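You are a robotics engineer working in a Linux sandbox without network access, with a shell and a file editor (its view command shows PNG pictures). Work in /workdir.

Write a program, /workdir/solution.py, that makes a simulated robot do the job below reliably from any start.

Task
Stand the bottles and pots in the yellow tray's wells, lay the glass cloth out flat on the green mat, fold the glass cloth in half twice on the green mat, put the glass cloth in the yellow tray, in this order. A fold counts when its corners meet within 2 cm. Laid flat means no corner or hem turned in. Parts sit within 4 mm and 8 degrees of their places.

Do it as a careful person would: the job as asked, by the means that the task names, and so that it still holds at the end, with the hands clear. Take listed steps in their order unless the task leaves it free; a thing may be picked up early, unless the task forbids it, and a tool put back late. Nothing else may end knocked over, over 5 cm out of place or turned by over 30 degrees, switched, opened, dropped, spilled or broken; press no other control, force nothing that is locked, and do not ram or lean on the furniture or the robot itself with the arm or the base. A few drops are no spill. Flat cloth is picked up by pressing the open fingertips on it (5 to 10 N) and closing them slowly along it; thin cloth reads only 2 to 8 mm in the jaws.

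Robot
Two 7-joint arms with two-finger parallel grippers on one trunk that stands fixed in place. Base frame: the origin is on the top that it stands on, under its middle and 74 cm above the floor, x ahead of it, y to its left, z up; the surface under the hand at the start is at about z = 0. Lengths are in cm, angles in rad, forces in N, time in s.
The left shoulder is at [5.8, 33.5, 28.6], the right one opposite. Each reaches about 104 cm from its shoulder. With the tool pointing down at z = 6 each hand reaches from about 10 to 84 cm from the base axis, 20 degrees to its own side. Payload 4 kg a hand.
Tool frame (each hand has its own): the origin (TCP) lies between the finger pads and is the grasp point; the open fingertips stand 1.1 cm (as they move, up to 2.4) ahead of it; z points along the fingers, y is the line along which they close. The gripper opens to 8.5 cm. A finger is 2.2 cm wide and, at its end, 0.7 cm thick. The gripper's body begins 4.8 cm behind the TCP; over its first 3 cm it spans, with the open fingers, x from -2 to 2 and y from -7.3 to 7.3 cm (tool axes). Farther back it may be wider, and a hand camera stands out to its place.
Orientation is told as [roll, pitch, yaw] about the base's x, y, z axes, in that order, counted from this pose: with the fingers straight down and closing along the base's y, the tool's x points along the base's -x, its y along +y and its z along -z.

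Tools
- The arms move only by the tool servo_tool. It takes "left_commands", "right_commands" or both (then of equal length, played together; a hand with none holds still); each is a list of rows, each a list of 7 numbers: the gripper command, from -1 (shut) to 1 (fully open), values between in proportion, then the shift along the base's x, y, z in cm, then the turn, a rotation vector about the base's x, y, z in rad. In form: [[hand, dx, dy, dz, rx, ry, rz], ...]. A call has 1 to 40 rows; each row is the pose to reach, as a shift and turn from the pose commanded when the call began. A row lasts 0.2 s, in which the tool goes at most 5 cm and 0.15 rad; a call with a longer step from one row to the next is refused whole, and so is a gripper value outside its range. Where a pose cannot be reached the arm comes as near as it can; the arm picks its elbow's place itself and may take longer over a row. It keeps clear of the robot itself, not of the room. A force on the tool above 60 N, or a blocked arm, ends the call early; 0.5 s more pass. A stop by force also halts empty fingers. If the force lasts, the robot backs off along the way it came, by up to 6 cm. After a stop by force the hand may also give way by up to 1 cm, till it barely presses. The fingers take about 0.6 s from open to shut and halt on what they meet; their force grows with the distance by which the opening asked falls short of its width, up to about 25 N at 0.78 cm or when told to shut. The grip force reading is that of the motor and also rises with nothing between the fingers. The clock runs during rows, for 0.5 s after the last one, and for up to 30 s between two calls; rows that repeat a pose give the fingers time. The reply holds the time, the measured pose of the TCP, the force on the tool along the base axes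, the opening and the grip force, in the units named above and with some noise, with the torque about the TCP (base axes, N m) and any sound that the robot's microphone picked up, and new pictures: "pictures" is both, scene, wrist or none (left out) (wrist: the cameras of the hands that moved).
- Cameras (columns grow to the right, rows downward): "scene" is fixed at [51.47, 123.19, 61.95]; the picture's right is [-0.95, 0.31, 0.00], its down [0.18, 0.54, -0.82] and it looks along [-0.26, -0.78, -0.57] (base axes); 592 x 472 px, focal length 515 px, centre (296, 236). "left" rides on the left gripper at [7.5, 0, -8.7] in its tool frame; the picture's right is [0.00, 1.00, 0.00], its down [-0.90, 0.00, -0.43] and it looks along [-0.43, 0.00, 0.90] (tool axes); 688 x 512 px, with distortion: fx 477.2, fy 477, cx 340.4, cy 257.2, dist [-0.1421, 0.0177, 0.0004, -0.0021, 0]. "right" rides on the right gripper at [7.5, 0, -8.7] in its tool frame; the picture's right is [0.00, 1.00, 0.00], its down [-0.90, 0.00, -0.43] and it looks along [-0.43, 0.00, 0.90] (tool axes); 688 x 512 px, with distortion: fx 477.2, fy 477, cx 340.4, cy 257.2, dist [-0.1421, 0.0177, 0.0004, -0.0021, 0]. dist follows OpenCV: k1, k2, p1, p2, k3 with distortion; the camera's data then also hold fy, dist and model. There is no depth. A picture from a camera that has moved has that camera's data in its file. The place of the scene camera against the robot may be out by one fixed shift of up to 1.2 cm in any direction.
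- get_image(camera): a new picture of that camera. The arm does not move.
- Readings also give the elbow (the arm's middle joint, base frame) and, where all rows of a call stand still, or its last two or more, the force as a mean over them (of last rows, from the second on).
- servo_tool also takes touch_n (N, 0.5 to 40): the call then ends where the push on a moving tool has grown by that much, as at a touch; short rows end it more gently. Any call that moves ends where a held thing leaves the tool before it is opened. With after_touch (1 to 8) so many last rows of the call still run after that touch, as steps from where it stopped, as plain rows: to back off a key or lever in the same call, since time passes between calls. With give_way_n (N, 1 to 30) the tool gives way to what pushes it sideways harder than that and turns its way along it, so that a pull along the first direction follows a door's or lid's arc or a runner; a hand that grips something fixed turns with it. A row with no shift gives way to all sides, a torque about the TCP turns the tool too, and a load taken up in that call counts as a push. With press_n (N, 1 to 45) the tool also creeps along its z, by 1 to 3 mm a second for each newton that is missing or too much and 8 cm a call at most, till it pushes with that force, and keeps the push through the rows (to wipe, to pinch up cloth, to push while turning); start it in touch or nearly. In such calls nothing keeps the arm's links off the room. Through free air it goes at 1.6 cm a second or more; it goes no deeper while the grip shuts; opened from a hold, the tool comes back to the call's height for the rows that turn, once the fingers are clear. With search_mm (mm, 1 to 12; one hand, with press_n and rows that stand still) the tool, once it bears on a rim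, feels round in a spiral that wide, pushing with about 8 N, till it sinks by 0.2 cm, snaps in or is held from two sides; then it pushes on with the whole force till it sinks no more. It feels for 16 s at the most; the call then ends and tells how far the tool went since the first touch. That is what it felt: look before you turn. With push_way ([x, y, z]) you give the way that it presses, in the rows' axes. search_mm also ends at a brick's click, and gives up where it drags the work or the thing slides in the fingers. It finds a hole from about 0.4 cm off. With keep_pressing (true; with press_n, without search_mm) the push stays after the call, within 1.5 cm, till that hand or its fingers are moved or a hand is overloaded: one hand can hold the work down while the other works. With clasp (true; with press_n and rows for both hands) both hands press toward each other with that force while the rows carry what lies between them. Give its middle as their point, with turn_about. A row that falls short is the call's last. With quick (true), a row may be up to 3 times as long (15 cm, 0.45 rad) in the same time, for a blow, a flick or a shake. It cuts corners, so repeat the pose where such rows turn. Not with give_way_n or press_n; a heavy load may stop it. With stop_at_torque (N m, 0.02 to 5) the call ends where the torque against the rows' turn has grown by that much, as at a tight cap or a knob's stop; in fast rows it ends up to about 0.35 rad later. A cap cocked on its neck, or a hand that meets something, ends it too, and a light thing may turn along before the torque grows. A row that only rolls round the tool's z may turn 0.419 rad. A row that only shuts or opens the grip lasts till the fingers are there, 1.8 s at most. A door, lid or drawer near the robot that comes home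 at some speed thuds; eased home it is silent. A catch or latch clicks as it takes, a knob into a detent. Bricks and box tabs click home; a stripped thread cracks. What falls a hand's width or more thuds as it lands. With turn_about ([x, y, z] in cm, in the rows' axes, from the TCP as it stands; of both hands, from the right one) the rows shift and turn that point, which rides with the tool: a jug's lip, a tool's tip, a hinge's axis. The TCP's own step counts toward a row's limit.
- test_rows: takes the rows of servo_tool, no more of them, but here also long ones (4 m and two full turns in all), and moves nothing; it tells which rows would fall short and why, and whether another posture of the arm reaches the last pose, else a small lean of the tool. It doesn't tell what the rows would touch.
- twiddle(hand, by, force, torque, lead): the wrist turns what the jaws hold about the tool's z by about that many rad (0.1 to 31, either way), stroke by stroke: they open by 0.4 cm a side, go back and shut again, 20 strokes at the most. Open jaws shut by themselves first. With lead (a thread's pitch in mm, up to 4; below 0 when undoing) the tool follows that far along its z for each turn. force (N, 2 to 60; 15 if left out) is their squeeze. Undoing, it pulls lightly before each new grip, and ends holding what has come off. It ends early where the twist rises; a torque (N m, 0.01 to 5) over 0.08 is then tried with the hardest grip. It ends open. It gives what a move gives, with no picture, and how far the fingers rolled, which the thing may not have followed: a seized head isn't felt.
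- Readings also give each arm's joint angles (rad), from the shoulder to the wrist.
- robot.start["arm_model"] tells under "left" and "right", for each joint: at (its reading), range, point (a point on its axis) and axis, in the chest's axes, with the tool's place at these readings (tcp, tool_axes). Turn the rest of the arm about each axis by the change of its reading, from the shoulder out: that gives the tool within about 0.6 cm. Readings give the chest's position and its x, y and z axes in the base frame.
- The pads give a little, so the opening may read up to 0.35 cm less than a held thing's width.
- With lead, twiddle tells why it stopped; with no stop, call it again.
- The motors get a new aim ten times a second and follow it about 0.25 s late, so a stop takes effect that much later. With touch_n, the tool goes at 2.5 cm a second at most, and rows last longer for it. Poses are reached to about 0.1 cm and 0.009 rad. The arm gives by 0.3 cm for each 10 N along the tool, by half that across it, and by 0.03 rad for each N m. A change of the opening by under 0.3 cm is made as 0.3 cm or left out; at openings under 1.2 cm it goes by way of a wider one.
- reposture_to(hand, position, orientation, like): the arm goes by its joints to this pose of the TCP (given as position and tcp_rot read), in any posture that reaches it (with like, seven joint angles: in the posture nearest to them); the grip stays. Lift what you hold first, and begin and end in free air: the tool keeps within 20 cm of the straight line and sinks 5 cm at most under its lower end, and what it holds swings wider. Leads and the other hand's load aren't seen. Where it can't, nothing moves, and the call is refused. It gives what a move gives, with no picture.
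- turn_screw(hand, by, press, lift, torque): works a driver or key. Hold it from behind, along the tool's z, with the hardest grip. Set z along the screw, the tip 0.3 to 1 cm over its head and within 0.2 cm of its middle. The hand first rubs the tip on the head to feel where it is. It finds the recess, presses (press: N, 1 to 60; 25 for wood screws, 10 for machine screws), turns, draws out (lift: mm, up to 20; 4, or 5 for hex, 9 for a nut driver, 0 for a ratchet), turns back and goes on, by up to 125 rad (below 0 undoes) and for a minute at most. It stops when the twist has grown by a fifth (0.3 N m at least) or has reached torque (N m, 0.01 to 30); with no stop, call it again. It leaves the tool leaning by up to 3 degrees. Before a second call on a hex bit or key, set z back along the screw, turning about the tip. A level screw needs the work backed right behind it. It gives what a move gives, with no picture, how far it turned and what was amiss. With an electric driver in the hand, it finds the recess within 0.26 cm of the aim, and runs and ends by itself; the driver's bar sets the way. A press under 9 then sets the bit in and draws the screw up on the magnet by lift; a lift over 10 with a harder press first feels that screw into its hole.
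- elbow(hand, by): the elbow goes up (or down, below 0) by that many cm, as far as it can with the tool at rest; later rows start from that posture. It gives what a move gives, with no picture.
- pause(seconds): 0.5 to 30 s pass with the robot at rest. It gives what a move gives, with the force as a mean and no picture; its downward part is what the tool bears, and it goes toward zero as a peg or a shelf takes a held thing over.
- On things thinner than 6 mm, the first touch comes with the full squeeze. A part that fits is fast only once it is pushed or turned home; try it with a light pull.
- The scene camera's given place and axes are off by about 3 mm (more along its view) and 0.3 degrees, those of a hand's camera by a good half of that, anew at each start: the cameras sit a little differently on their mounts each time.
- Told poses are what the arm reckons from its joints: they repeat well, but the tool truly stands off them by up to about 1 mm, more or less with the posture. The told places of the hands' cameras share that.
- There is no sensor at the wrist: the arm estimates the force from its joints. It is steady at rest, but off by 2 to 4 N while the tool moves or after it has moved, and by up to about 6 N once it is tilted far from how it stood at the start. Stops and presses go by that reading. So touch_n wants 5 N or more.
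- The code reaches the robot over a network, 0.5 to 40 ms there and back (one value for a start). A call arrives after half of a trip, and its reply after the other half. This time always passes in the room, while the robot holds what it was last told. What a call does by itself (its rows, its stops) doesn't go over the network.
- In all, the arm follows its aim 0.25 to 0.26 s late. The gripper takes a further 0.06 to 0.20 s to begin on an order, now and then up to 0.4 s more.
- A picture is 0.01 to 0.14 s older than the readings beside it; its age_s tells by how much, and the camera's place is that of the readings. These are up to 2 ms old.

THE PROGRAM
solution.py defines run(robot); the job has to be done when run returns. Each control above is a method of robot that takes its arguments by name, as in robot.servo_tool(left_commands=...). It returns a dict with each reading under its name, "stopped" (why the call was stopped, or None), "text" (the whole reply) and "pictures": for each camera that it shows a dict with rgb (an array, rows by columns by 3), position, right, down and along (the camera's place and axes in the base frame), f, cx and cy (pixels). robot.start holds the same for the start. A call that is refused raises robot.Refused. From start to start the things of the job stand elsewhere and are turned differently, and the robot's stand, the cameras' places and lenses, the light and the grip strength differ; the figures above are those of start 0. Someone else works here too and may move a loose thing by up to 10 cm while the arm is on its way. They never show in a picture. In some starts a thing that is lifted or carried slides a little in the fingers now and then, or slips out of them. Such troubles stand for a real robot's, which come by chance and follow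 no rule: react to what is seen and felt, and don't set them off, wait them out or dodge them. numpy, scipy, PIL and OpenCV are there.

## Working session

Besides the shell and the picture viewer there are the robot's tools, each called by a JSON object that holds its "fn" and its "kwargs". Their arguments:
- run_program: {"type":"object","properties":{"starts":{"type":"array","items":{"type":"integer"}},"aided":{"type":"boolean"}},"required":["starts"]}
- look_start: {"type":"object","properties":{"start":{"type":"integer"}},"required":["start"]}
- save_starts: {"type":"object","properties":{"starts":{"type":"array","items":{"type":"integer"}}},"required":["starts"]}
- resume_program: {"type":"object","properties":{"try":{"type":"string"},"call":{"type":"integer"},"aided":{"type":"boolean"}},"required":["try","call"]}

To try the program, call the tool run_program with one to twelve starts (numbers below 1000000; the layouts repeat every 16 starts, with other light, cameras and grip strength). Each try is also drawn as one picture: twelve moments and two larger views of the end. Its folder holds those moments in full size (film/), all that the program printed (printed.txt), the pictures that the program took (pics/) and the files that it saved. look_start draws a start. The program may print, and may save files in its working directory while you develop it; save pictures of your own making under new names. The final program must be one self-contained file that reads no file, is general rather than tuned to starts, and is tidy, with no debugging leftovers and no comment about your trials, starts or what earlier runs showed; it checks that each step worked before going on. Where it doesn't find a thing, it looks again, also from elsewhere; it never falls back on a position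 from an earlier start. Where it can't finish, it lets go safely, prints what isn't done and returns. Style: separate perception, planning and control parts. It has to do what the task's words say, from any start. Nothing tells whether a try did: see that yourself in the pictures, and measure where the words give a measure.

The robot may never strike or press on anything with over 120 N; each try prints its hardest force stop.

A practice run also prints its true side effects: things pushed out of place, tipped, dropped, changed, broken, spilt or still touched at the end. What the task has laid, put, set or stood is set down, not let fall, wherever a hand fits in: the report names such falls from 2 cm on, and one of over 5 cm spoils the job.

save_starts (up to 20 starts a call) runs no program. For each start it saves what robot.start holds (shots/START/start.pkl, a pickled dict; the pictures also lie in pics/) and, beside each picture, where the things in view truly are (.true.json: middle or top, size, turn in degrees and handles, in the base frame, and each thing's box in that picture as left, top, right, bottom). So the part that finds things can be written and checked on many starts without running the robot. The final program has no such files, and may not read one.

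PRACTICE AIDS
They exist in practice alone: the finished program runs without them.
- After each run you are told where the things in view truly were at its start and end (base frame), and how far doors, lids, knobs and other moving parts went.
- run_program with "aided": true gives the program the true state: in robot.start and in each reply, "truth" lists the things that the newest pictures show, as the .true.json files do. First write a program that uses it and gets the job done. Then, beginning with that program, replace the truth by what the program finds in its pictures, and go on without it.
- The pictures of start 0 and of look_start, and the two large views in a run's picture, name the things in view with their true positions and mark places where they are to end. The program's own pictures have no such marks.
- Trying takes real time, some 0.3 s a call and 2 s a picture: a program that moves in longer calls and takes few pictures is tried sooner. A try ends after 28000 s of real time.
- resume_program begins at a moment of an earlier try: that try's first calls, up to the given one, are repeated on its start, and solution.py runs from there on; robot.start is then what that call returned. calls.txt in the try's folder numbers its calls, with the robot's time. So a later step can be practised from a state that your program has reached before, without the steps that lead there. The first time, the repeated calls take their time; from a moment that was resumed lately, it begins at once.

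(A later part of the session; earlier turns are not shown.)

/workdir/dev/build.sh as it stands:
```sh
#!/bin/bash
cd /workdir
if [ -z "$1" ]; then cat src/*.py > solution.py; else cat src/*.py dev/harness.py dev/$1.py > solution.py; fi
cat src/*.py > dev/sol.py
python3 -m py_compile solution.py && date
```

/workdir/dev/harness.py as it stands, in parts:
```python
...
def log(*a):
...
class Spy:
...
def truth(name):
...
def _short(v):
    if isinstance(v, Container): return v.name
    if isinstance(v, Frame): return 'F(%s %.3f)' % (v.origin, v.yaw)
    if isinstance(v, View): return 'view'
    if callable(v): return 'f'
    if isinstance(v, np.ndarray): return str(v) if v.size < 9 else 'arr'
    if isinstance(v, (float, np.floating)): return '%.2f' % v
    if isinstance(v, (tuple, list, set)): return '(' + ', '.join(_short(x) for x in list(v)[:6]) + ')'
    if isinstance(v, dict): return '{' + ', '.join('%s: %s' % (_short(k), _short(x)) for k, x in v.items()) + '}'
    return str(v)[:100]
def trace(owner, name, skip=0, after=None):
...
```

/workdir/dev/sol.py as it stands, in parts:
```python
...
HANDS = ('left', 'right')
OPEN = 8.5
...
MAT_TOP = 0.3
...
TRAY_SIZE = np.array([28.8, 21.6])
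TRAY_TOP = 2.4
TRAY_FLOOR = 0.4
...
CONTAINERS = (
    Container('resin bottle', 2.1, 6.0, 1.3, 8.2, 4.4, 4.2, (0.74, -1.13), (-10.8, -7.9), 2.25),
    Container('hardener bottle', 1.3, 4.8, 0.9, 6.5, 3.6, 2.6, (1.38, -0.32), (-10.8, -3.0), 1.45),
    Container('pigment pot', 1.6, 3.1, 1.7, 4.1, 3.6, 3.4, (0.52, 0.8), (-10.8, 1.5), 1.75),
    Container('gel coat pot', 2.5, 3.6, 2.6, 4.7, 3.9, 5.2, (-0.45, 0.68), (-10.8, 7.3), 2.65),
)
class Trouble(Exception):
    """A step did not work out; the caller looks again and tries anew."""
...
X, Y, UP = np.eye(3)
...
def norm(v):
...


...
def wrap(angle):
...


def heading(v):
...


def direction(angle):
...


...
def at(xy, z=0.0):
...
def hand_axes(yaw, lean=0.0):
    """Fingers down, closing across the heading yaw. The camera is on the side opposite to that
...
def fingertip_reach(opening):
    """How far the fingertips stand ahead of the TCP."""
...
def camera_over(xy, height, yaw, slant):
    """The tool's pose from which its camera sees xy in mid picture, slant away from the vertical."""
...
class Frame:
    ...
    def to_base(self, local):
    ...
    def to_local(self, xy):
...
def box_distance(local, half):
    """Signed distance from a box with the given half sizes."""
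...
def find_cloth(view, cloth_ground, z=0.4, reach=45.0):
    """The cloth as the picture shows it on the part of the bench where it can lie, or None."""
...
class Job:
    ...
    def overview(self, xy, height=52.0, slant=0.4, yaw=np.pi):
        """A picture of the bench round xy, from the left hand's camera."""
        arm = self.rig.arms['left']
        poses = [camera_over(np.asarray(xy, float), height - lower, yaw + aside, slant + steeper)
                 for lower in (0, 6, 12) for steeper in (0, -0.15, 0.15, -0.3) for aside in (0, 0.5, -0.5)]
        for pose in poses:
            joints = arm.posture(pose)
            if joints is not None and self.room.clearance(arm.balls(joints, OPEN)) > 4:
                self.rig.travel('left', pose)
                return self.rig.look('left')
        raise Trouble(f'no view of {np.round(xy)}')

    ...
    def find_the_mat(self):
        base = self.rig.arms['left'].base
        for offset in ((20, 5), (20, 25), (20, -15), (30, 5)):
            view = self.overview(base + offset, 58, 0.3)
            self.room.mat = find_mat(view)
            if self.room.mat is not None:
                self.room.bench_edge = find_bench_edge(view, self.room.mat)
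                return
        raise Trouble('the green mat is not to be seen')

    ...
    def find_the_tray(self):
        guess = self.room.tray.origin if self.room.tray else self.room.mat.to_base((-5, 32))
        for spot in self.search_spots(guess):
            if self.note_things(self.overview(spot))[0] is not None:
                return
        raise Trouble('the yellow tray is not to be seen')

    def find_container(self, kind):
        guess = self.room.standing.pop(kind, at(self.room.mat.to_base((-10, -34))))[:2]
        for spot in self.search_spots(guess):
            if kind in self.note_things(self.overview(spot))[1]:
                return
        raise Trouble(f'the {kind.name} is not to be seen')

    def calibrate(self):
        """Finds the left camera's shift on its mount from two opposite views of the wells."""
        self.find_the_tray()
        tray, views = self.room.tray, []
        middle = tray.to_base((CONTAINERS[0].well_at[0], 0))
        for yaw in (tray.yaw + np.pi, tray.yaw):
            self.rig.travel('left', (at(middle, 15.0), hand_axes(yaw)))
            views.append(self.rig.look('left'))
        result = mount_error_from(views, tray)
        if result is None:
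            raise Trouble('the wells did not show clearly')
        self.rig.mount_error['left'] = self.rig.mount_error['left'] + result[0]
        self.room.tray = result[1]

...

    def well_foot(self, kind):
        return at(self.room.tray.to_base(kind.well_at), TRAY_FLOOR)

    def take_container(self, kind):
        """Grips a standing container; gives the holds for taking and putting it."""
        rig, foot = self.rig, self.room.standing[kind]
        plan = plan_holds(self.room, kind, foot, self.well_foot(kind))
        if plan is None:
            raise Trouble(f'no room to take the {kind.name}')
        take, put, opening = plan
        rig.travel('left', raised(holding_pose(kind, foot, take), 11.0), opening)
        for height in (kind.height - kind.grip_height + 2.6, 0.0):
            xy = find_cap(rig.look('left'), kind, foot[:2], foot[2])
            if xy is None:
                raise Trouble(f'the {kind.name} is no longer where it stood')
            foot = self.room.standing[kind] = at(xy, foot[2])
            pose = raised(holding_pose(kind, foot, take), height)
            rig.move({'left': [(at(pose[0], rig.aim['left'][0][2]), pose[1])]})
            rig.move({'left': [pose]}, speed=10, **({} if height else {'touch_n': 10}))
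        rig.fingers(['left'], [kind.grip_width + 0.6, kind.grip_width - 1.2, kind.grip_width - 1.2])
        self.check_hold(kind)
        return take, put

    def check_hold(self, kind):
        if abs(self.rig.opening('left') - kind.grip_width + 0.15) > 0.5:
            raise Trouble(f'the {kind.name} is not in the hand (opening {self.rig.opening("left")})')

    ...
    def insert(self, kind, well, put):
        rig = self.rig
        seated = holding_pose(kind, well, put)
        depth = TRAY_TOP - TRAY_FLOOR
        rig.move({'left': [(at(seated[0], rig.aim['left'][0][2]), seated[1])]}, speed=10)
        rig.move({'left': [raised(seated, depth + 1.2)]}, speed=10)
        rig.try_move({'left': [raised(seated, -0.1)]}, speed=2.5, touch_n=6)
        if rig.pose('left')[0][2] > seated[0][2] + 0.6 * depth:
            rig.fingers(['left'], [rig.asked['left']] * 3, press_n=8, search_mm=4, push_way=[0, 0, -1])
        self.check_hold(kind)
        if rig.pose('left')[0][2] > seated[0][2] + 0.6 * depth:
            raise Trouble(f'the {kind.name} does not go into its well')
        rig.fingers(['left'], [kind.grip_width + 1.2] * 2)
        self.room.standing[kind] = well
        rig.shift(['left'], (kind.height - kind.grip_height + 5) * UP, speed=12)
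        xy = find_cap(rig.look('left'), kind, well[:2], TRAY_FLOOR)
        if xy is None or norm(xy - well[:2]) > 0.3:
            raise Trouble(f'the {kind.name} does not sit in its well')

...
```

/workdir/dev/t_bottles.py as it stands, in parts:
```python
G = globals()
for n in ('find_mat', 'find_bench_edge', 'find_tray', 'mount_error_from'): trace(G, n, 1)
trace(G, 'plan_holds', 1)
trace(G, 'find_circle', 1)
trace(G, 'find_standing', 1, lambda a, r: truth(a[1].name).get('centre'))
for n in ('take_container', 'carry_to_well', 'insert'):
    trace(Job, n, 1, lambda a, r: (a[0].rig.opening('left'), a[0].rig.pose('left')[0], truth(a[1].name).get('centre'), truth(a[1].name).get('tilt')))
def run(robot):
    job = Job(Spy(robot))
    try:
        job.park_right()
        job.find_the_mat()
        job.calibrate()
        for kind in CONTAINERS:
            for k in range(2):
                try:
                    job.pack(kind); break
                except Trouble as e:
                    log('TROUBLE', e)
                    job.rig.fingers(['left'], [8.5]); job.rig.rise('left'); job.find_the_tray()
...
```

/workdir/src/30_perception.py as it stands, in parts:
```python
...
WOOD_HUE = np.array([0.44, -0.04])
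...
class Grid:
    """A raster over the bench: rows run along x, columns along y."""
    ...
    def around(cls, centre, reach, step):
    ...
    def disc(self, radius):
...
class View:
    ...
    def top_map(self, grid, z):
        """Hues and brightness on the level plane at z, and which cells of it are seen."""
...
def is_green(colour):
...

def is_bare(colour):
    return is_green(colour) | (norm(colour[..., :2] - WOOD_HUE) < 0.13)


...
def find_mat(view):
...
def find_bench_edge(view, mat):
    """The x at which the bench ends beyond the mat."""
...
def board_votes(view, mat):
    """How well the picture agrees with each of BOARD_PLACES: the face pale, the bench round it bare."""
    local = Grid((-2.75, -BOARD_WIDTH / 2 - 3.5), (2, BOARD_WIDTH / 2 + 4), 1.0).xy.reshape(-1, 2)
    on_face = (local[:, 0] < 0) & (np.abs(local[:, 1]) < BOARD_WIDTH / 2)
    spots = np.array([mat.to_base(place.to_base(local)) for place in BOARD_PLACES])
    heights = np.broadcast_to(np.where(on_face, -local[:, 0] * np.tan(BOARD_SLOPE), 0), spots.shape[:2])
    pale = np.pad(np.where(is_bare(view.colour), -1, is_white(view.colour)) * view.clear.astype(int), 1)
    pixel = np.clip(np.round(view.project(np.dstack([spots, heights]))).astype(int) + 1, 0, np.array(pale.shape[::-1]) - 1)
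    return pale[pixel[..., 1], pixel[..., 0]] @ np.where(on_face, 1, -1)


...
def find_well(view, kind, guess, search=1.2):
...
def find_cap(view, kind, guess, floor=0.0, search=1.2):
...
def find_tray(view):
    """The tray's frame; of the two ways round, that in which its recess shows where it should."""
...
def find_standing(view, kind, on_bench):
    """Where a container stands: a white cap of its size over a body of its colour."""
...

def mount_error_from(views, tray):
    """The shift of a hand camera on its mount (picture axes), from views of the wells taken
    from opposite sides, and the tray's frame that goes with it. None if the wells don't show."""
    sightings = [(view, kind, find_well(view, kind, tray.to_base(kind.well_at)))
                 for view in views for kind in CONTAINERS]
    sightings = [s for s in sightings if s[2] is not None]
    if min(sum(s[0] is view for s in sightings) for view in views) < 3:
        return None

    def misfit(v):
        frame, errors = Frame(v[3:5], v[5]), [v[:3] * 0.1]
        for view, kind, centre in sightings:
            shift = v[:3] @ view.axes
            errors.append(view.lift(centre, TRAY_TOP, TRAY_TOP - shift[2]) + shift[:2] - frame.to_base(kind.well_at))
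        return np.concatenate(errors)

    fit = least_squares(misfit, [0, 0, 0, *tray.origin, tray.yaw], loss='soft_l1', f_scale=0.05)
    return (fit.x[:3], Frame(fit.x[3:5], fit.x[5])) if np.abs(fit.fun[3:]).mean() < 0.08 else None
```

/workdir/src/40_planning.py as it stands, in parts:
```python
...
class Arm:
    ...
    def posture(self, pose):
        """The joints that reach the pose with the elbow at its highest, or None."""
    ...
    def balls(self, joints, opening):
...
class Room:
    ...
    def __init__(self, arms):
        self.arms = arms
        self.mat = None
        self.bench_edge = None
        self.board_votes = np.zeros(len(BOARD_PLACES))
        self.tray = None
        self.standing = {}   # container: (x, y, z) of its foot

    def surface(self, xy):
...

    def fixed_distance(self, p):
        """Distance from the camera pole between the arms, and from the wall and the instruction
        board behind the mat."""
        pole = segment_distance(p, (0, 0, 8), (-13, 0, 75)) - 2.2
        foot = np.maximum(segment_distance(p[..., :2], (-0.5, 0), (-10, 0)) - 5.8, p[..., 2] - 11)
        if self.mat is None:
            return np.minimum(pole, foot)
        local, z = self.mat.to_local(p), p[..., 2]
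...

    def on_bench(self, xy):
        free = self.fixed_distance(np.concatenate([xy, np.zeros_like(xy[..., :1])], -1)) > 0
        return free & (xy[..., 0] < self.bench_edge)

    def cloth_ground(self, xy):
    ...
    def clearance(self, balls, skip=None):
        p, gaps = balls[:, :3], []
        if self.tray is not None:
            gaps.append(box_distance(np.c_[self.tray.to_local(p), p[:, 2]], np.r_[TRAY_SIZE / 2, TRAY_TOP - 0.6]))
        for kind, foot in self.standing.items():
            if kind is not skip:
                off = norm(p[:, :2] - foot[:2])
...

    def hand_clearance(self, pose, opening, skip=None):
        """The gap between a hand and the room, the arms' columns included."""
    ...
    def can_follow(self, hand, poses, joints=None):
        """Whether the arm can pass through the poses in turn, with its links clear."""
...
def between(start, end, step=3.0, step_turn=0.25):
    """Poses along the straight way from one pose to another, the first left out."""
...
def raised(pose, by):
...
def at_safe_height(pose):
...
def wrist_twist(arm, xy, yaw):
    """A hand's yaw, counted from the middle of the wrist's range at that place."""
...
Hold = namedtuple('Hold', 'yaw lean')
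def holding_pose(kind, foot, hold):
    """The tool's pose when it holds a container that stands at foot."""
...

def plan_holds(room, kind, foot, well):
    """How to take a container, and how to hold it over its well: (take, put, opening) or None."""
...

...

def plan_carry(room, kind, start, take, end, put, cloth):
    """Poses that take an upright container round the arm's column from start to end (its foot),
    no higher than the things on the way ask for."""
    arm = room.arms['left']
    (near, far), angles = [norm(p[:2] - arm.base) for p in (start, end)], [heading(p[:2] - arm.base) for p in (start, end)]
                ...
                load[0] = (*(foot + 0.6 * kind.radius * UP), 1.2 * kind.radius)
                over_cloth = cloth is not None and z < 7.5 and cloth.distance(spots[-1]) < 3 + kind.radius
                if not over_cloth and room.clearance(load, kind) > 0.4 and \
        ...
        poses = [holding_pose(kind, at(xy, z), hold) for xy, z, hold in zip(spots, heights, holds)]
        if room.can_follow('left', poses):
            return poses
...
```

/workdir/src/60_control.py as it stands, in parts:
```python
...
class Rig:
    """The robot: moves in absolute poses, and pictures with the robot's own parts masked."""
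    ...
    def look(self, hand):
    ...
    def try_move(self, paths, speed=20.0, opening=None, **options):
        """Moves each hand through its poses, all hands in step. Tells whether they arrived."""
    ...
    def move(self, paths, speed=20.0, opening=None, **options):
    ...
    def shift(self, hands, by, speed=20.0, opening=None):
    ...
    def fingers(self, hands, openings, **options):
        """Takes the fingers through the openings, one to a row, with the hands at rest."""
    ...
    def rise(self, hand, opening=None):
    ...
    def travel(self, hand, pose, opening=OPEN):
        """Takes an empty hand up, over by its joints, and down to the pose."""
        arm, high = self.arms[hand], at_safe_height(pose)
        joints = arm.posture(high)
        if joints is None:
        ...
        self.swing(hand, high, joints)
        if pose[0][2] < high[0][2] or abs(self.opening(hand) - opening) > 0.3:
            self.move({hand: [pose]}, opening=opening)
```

View /tmp/m.png

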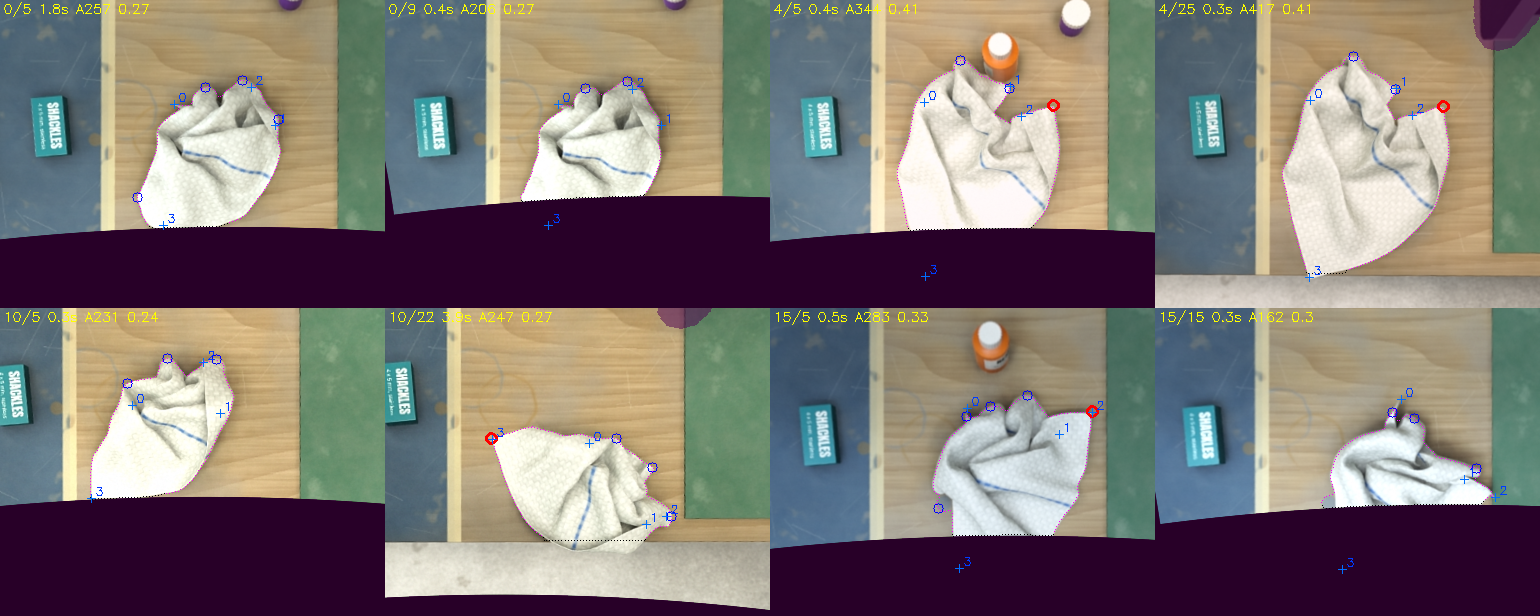

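```bash
cd /workdir && python3 - <<'E'
p='src/30_perception.py'; s=open(p).read()
s=s.replace("""def mount_error_from""",'''def find_bare_spots(view, near, on_bench):
    """Spots with a hand's breadth of bare mat or bare bench round them, the nearest first."""
    grid = Grid.around(near, 27.0, 0.5)
    colour, seen = view.top_map(grid, MAT_TOP)
    seen &= on_bench(grid.xy)
    bare = sum(cv2.erode(cv2.medianBlur((kind & seen).astype(np.uint8), 3), grid.disc(4.5), borderValue=0)
               for kind in (is_green(colour), is_wood(colour)))
    return sorted(grid.xy[::6, ::6][bare[::6, ::6] > 0], key=lambda spot: norm(spot - near))


def mount_error_from''')
s=s.replace("""def is_bare(colour):
    return is_green(colour) | (norm(colour[..., :2] - WOOD_HUE) < 0.13)
""","""def is_wood(colour):
    return norm(colour[..., :2] - WOOD_HUE) < 0.13
""").replace("np.where(is_bare(view.colour), -1,","np.where(is_wood(view.colour) | is_green(view.colour), -1,")
open(p,'w').write(s)

p='src/40_planning.py'; s=open(p).read()
a=s.index("def plan_holds"); b=s.index("def plan_carry")
s=s[:a]+'''def best_hold(room, hand, kind, foot, lean, opening, enough):
    """The roomiest hold with that lean on a container at foot, with its cost, or None."""
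    arm, found = room.arms[hand], []
    for yaw in room.tray.yaw + np.arange(24) * np.pi / 12:
        twist, pose = abs(wrist_twist(arm, foot[:2], yaw)), holding_pose(kind, foot, Hold(yaw, lean))
        if twist < 2.5 and arm.posture(pose) is not None:
            gap = min(room.hand_clearance(raised(pose, up), opening, kind) for up in (0, 2, 5, 12))
            if gap > 0.13 * enough:
                found.append((2 * max(0, enough - gap) + 0.3 * twist, Hold(yaw, lean)))
    for cost, hold in sorted(found):
        pose = holding_pose(kind, foot, hold)
        if room.can_follow(hand, between(at_safe_height(pose), raised(pose, -0.5))):
            return cost, hold
    return None


def plan_put(room, hand, kind, goal, lean):
    return best_hold(room, hand, kind, goal, lean, kind.grip_width + 1.2, 0.8)


def plan_holds(room, hand, kind, foot, goal):
    """How to take a container, and how to hold it at its goal: (take, put, opening) or None."""
    plans = []
    for lean in (0.0, -0.25, 0.25, -0.45, 0.45, -0.6, -0.8):
        put = plan_put(room, hand, kind, goal, lean)
        for spare in (3.0, 1.6):
            opening = min(OPEN, kind.grip_width + spare)
            take = put and best_hold(room, hand, kind, foot, lean, opening, 2.0)
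            if take:
                plans.append((take[0] + put[0] + 4 * abs(lean) + 0.3 * (3 - spare), take[1], put[1], opening))
                if take[0] < 0.8:
                    break
        if plans and min(plans)[0] < 1.3 + 4 * abs(lean):
            break
    return min(plans)[1:] if plans else None


'''+s[b:]
s=s.replace("def plan_carry(room, kind, start, take, end, put, cloth):","def plan_carry(room, hand, kind, start, take, end, put):")
s=s.replace("""    no higher than the things on the way ask for.\"\"\"
    arm = room.arms['left']""","""    no higher than the things on the way ask for.\"\"\"
    arm = room.arms[hand]""")
s=s.replace("cloth is not None and z < 7.5 and cloth.distance","room.cloth is not None and z < 7.5 and room.cloth.distance")
s=s.replace("if room.can_follow('left', poses):","if room.can_follow(hand, poses):")
s=s.replace("        self.tray = None\n        self.standing","        self.tray = None\n        self.cloth = None\n        self.standing")
s=s.replace("""        return free & (xy[..., 0] < self.bench_edge)
""","""        if self.tray is not None:
            free &= box_distance(self.tray.to_local(xy), TRAY_SIZE / 2) > 0
        return free & (xy[..., 0] < self.bench_edge)
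""")
open(p,'w').write(s)

p='src/60_control.py'; s=open(p).read()
s=s.replace('''        """Takes an empty hand up, over by its joints, and down to the pose."""
        arm, high = self.arms[hand], at_safe_height(pose)
''','''        """Takes a hand up, over by its joints, and down to the pose. With no opening it keeps its grip."""
        arm, high = self.arms[hand], at_safe_height(pose)
''').replace("if pose[0][2] < high[0][2] or abs(self.opening(hand) - opening) > 0.3:","if pose[0][2] < high[0][2] or (opening is not None and abs(self.opening(hand) - opening) > 0.3):")
open(p,'w').write(s)
E
cat > src/70_job_containers.py <<'E'
# ======================================================================================
# The job: looking round
# ======================================================================================

class Scout:
    """Finds the things on the bench with the left hand's camera, and keeps the room up to date."""

    def __init__(self, rig):
        self.rig, self.room = rig, rig.room
        self.packed = set()

    def overview(self, xy, height=52.0, slant=0.4, opening=OPEN):
        """A picture of the bench round xy."""
        arm = self.rig.arms['left']
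        poses = [camera_over(np.asarray(xy, float), height - lower, np.pi + aside, slant + steeper)
                 for lower in (0, 6, 12) for steeper in (0, -0.15, 0.15, -0.3) for aside in (0, 0.5, -0.5)]
        for pose in poses:
            joints = arm.posture(pose)
            if joints is not None and self.room.clearance(arm.balls(joints, OPEN)) > 4:
                self.rig.travel('left', pose, opening)
                return self.rig.look('left')
        raise Trouble(f'no view of {np.round(xy)}')

    def park(self, hand):
        base = self.rig.arms[hand].base
        side = np.sign(base[1])
        self.rig.travel(hand, (at(base + [34, 8 if side < 0 else 22], 28), hand_axes(np.pi - 0.6 * min(side, 0))))

    def find_the_mat(self):
        base = self.rig.arms['left'].base
        for offset in ((20, 5), (20, 25), (20, -15), (30, 5)):
            view = self.overview(base + offset, 58, 0.3)
            self.room.mat = find_mat(view)
            if self.room.mat is not None:
                self.room.bench_edge = find_bench_edge(view, self.room.mat)
                self.room.board_votes += board_votes(view, self.room.mat)
                return
        raise Trouble('the green mat is not to be seen')

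    def search_spots(self, first):
        """Places to look at: the one nearest to the likely place, then all along the bench."""
        spots = [(-5, 32), (-10, -34), (-2, 0), (-13, 38), (-14, -26), (5, 42), (3, -45), (-20, -42), (-20, 28)]
        return sorted(self.room.mat.to_base(spots), key=lambda spot: norm(spot - first))

    def survey(self, xy, opening=OPEN):
        """Takes over what an overview shows; gives the names of the things found."""
        view, room, found = self.overview(xy, opening=opening), self.room, set()
        room.board_votes += board_votes(view, room.mat)
        room.cloth = find_cloth(view, room.cloth_ground) or room.cloth
        tray = find_tray(view)
        if tray is not None:
            room.tray = tray
            found.add('tray')
        for kind in CONTAINERS:
            xy = None if kind in self.packed else find_standing(view, kind, room.on_bench)
            if xy is not None:
                room.standing[kind] = at(xy, room.surface(xy))
                found.add(kind.name)
            elif kind in self.packed:
                room.standing[kind] = room.well_foot(kind)
        return found

    def find_the_tray(self, opening=OPEN):
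        guess = self.room.tray.origin if self.room.tray else self.room.mat.to_base((-5, 32))
        if not any('tray' in self.survey(spot, opening) for spot in self.search_spots(guess)):
            raise Trouble('the yellow tray is not to be seen')

    def find_container(self, kind):
        guess = self.room.standing.pop(kind, at(self.room.mat.to_base((-10, -34))))[:2]
        if not any(kind.name in self.survey(spot) for spot in self.search_spots(guess)):
            raise Trouble(f'the {kind.name} is not to be seen')

    def bare_spots(self, near, opening=OPEN):
        spots = find_bare_spots(self.overview(near, opening=opening), near, self.room.on_bench)
        return [at(spot, self.room.surface(spot)) for spot in spots]

    def calibrate(self):
        """Finds the left camera's shift on its mount from two opposite views of the wells."""
        self.find_the_tray()
        tray, views = self.room.tray, []
        middle = tray.to_base((CONTAINERS[0].well_at[0], 0))
        for yaw in (tray.yaw + np.pi, tray.yaw):
            self.rig.travel('left', (at(middle, 15.0), hand_axes(yaw)))
            views.append(self.rig.look('left'))
        result = mount_error_from(views, tray)
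        if result is None:
            raise Trouble('the wells did not show clearly')
        self.rig.mount_error['left'] = self.rig.mount_error['left'] + result[0]
        self.room.tray = result[1]


# ======================================================================================
# The job: bottles and pots
# ======================================================================================

class Packer:
    """Stands the containers in their wells."""

    def __init__(self, scout):
        self.scout, self.rig, self.room = scout, scout.rig, scout.room

    def holds(self, hand, kind):
        return abs(self.rig.opening(hand) - kind.grip_width + 0.15) < 0.5

    def check_hold(self, hand, kind):
        if not self.holds(hand, kind):
            raise Trouble(f'the {kind.name} is not in the hand')

    def take(self, hand, kind, hold, opening):
        rig, foot = self.rig, self.room.standing[kind]
        rig.travel(hand, raised(holding_pose(kind, foot, hold), 11.0), opening)
        for height in (kind.height - kind.grip_height + 2.6, 0.0):
            xy = find_cap(rig.look(hand), kind, foot[:2], foot[2])
            if xy is None:
                raise Trouble(f'the {kind.name} is no longer where it stood')
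            foot = self.room.standing[kind] = at(xy, foot[2])
            pose = raised(holding_pose(kind, foot, hold), height)
            rig.move({hand: [(at(pose[0], rig.aim[hand][0][2]), pose[1])]})
            rig.move({hand: [pose]}, speed=10, **({} if height else {'touch_n': 10}))
        rig.fingers([hand], [kind.grip_width + 0.6, kind.grip_width - 1.2, kind.grip_width - 1.2])
        self.check_hold(hand, kind)

    def carry(self, hand, kind, take, end, put):
        way = plan_carry(self.room, hand, kind, self.room.standing[kind], take, end, put)
        if way is None:
            self.rig.travel(hand, holding_pose(kind, end, put), None)
        else:
            self.rig.move({hand: way[:1]}, speed=10)
            self.rig.move({hand: way[1:]}, speed=15)
        self.check_hold(hand, kind)

    def let_go(self, hand, kind, foot):
        self.rig.fingers([hand], [kind.grip_width + 1.2] * 2)
        self.room.standing[kind] = foot
        self.rig.shift([hand], (kind.height - kind.grip_height + 5) * UP, speed=12)

    def set_down(self, hand, kind, foot, put):
        self.rig.try_move({hand: [raised(holding_pose(kind, foot, put), -0.1)]}, speed=4, touch_n=5)
        self.let_go(hand, kind, foot)

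    def lookout(self, kind, put):
        """Where to hold a container so that the camera sees its well beside it."""
        return at(self.room.well_foot(kind)[:2] + direction(put.yaw) * (kind.radius + 1.0), TRAY_TOP + 2.5)

    def insert(self, kind, put):
        """Looks at the well and lowers the held container into it. Tells whether it went in."""
        rig = self.rig
        xy = find_well(rig.look('left'), kind, self.room.well_foot(kind)[:2])
        if xy is None:
            return False
        well, depth = at(xy, TRAY_FLOOR), TRAY_TOP - TRAY_FLOOR
        seated = holding_pose(kind, well, put)
        rig.move({'left': [(at(seated[0], rig.aim['left'][0][2]), seated[1]), raised(seated, depth + 1.5)]}, speed=10)
        rig.try_move({'left': [raised(seated, -0.1)]}, speed=2.5, touch_n=6)
        if rig.pose('left')[0][2] > seated[0][2] + 0.6 * depth:
            rig.fingers(['left'], [rig.asked['left']] * 3, press_n=8, search_mm=4, push_way=[0, 0, -1])
        self.check_hold('left', kind)
        if rig.pose('left')[0][2] > seated[0][2] + 0.6 * depth:
            return False
        self.let_go('left', kind, well)
        cap = find_cap(rig.look('left'), kind, xy, TRAY_FLOOR)
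        if cap is None or norm(cap - xy) > 0.35:
            raise Trouble(f'the {kind.name} does not sit in its well')
        return True

    def put_aside(self, kind, lean):
        """Stands the container in the left hand on a bare spot."""
        for spot in self.scout.bare_spots(self.room.mat.to_base((10, 8)), None)[:12]:
            put = plan_put(self.room, 'left', kind, spot, lean)
            if put is not None:
                self.rig.travel('left', raised(holding_pose(kind, spot, put[1]), 3), None)
                return self.set_down('left', kind, spot, put[1])
        raise Trouble(f'no place to put the {kind.name} down')

    def bring_out(self, kind):
        """Moves a container out of a tight place, with whichever hand gets at it."""
        foot = self.room.standing[kind]
        spots = self.scout.bare_spots(self.room.mat.to_base((5, -18 if foot[1] < self.room.mat.origin[1] else 12)))
        spots = [spot for spot in spots if 24 < norm(spot[:2] - self.rig.arms['left'].base) < 60]
        for hand in HANDS[::-1]:
            for spot in [spot for spot in spots if norm(spot[:2] - self.rig.arms[hand].base) < 68][:2]:
                plan = plan_holds(self.room, hand, kind, foot, spot)
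                if plan is not None:
                    take, put, opening = plan
                    if hand == 'right':
                        self.scout.park('left')
                    self.take(hand, kind, take, opening)
                    self.carry(hand, kind, take, spot + 2 * UP, put)
                    self.set_down(hand, kind, spot, put)
                    return self.scout.park('right')
        raise Trouble(f'no room to take the {kind.name}')

    def pack(self, kind):
        room = self.room
        self.scout.find_container(kind)
        plan = plan_holds(room, 'left', kind, room.standing[kind], room.well_foot(kind))
        if plan is None:
            self.bring_out(kind)
            raise Trouble(f'the {kind.name} had to be brought out of a tight place first')
        take, put, opening = plan
        self.take('left', kind, take, opening)
        self.carry('left', kind, take, self.lookout(kind, put), put)
        del room.standing[kind]
        if not self.insert(kind, put):
            self.put_aside(kind, put.lean)
            self.scout.find_the_tray()
            raise Trouble(f'the {kind.name} did not find its well')
        self.scout.packed.add(kind)


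E
python3 - <<'E'
p='/workdir/src/40_planning.py'; s=open(p).read()
s=s.replace("""    def fixed_distance(self""","""    def well_foot(self, kind):
        return at(self.tray.to_base(kind.well_at), TRAY_FLOOR)

    def fixed_distance(self""",1)
open(p,'w').write(s)
E
cat > src/50_cloth_planning.py <<'E'
# ======================================================================================
# Planning: the cloth
# ======================================================================================

PINCH_OPENING = 4.0
FINGER_HALF_WIDTH = 1.1

# A place on the cloth's edge and the direction into the cloth there.
Edge = namedtuple('Edge', 'xy inward')


def pinching_pose(spot, hold, opening=0.0):
    """The tool's pose when the lowest part of its fingertips is at the spot."""
    axes = hand_axes(hold.yaw, hold.lean)
    lower_edge = np.clip(-hold.lean / 0.2, -1, 1) * FINGER_HALF_WIDTH * axes[:, 0]
    return spot - fingertip_reach(opening) * axes[:, 2] - lower_edge, axes


def pinch_spot(room, edge, depth=1.3):
    xy = edge.xy + depth * edge.inward
    return at(xy, room.surface(xy))


def holds_at(room, hand, spot, across, slews=(0.0,)):
    """Ways to pinch at a spot with the fingers closing along a direction, each with its cost."""
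    arm, found = room.arms[hand], []
    for side in (1, -1):
        for slew in slews:
            yaw = heading(across) + side * np.pi / 2 + slew
            twist = wrist_twist(arm, spot[:2], yaw)
            for lean in (0.0, -0.25, 0.25, -0.45, 0.45) if abs(twist) < 2.7 else ():
                pose = pinching_pose(spot, Hold(yaw, lean))
                if arm.posture(raised(pose, -0.7)) is not None and room.hand_clearance(pose, PINCH_OPENING) > 0.5 \
                        and room.can_follow(hand, between(at_safe_height(pose), pose, 6.0)):
                    found.append((3 * abs(lean) + 1.5 * abs(slew) + 0.1 * abs(twist), Hold(yaw, lean)))
                    break
    return sorted(found)


def sweep(arm, start, end, step=4.0):
    """Stations (spot, hold) from one to another, the first left out; the wrist turns the way it can."""
    (a, first), (b, last) = start, end
    swing = wrist_twist(arm, b[:2], last.yaw) - wrist_twist(arm, a[:2], first.yaw) \
        + wrap(heading(b[:2] - arm.base) - heading(a[:2] - arm.base))
    count = int(max(norm(b - a) / step, abs(swing) / 0.25)) + 1
    return [(a + s * (b - a), Hold(first.yaw + s * swing, first.lean + s * (last.lean - first.lean)))
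            for s in np.arange(1, count + 1) / count]


def poses_along(stations):
    return [pinching_pose(*station) for station in stations]


E
cat > src/80_job_cloth.py <<'E'
# ======================================================================================
# The job: the cloth
# ======================================================================================

class Folder:
    """Spreads, folds and stows the cloth."""

    def __init__(self, scout):
        self.scout, self.rig, self.room = scout, scout.rig, scout.room

    def look_at_cloth(self):
        """The cloth's outline from a view centred on it."""
        room = self.room
        guess = room.cloth.centre if room.cloth else room.mat.to_base((5, -35))
        for spot in [guess] + self.scout.search_spots(guess):
            for _ in range(3):
                cloth = find_cloth(self.scout.overview(np.minimum(spot - [6, 0], [room.bench_edge - 18, np.inf]), 56, 0.28), room.cloth_ground)
                if cloth is None:
                    break
                room.cloth = cloth
                if (cloth.sure | (cloth.points[:, 0] > room.bench_edge - 1.2)).mean() > 0.98 or norm(cloth.centre - spot) < 4:
                    return cloth
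                spot = cloth.centre
        raise Trouble('the cloth is not to be seen')

    def pinch(self, hand, spot, hold, opening=PINCH_OPENING, force=6.0):
        """Presses the open fingertips on the cloth and closes them slowly along it."""
        rig = self.rig
        pose = pinching_pose(spot, hold, opening)
        rig.move({hand: [(at(pose[0], rig.aim[hand][0][2]), pose[1]), raised(pose, 3.0)]}, opening=opening)
        rig.try_move({hand: [raised(pose, 0.3)]}, speed=5, touch_n=7)
        rig.fingers([hand], [opening] * 3 + list(np.linspace(opening, 0, 8)[1:]) + [0], press_n=force, push_way=[0, 0, -1])

    def unpinch(self, hands, opening=PINCH_OPENING):
        """Opens the fingers lightly on the bench, which smooths the pinched ridge, and lifts them."""
        self.rig.fingers(hands, [0, 0, 0] + list(np.linspace(0, opening, 5)[1:]), press_n=3, push_way=[0, 0, -1])
        self.rig.shift(hands, 5 * UP, speed=10)


E
python3 - <<'E'
p='/workdir/dev/harness.py'; s=open(p).read()
a=s.index("G = globals()")
s=s[:a]+'''G = globals()
for n in ('find_mat', 'find_tray', 'mount_error_from'): trace(G, n, 1)
trace(G, 'plan_holds', 1)
for n in ('take', 'insert', 'put_aside', 'bring_out'):
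    trace(Packer, n, 1, lambda a, r: (a[0].rig.opening('left'), a[0].rig.pose('left')[0], [(truth(k.name).get('centre'), truth(k.name).get('tilt')) for k in a if isinstance(k, Container)]))
def cloth_truth():
    t = truth('glass cloth'); return (t.get('lies_open'), t.get('own_corners'))
trace(Folder, 'look_at_cloth', 1, lambda a, r: ('v%d' % _S['k'], int(r.area), [t.xy for t in r.corners], cloth_truth()))
trace(Folder, 'pinch', 1, lambda a, r: (a[0].rig.opening(a[1]), a[0].rig.pose(a[1])[0], a[0].rig.state[a[1] + '_force']))
def do_containers(scout, kinds=CONTAINERS):
    packer = Packer(scout)
    for kind in kinds:
        for k in range(4):
            try:
                packer.pack(kind); break
            except Trouble as e:
                log('TROUBLE', e)
                scout.rig.fingers(['left'], [8.5]); scout.rig.rise('left')
'''
s=s.replace("    if callable(v): return 'f'\n","    if callable(v): return 'f'\n    if isinstance(v, Cloth): return 'cloth'\n")
open(p,'w').write(s)
E
cat > dev/t_lay1.py <<'E'
def one_hand(folder, variant):
    rig, room, scout = folder.rig, folder.room, folder.scout
    cloth = folder.look_at_cloth()
    options = []
    for tip in cloth.tips:
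        spot = pinch_spot(room, tip)
        for cost, hold in holds_at(room, 'left', spot, tip.inward)[:1]:
            options.append((cost - 3 * tip.square - 0.15 * norm(tip.xy - cloth.centre) + 0.5 * abs(tip.angle - 1.5) + np.random.rand() * 0.5, spot, hold, tip))
    _, spot, hold, tip = min(options, key=lambda o: o[0])
    side = np.sign(wrap(hold.yaw - heading(tip.inward)))
    arm = rig.arms['left']; my = room.mat.origin[1]; edge = room.bench_edge
    rig.travel('left', raised(pinching_pose(spot, hold), 10), PINCH_OPENING)
    folder.pinch('left', spot, hold)
    rig.shift(['left'], 4 * UP, speed=8)
    def H(body, lean=0.0):
        return Hold(heading(body) + side * np.pi / 2, lean)
    st = [(spot + 4 * UP, hold)]
    def to(p, h):
        st.extend(sweep(arm, st[-1], (np.array(p, float), h)))
    if variant == 'edge':
        y = min(my - 33, 6)
        y = my - 33
        h = H([1, 0])
        if abs(wrist_twist(arm, np.array([15, y]), h.yaw)) > 2.6 or abs(wrist_twist(arm, np.array([50, y]), h.yaw)) > 2.6:
            h = Hold(h.yaw + np.pi, 0)
        to((33, y + 3, 41), h); to((edge + 1, y + 3, 36), h); to((edge + 6, y, 20), h); to((edge + 4, y, 3), h)
        n = len(st)
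        to((16.5, y - 1, 2.5), h); to((16.5, y - 1, 0.3), h)
    else:
        h = H([0, -1]); x = edge - 16
        if abs(wrist_twist(arm, np.array([x, 0]), h.yaw)) > 2.6 or abs(wrist_twist(arm, np.array([x, 45]), h.yaw)) > 2.6:
            h = Hold(h.yaw + np.pi, 0)
        to((x, my - 42, 43), h)
        n = len(st)
        to((x + 1, my - 4, 4), h); to((x + 1, my + 6, 2.8), h); to((x + 1, my + 6, 0.6), h)
    poses = poses_along(st[1:])
    log('follow', room.can_follow('left', poses, rig.joints('left')))
    rig.move({'left': poses[:n - 1]}, speed=20)
    rig.fingers(['left'], [0] * 4)
    rig.robot.get_image(camera='scene')
    rig.move({'left': poses[n - 1:]}, speed=15)
    folder.unpinch(['left'])

def run(robot):
    scout = Scout(Rig(Spy(robot))); folder = Folder(scout)
    try:
        scout.park('right'); scout.find_the_mat(); scout.calibrate()
        do_containers(scout)
        for variant in ('edge', 'table', 'edge', 'table'):
            try:
                log('VARIANT', variant); one_hand(folder, variant)
            except Trouble as e:
                log('TROUBLE', e); scout.rig.fingers(['left'], [8.5]); scout.rig.rise('left')
        folder.look_at_cloth()
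    except Exception:
        log(_tb.format_exc())
E
dev/build.sh t_lay1
```

```text
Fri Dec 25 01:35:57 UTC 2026Traceback (most recent call last):
  File "<stdin>", line 2, in <module>
ValueError: substring not found
```

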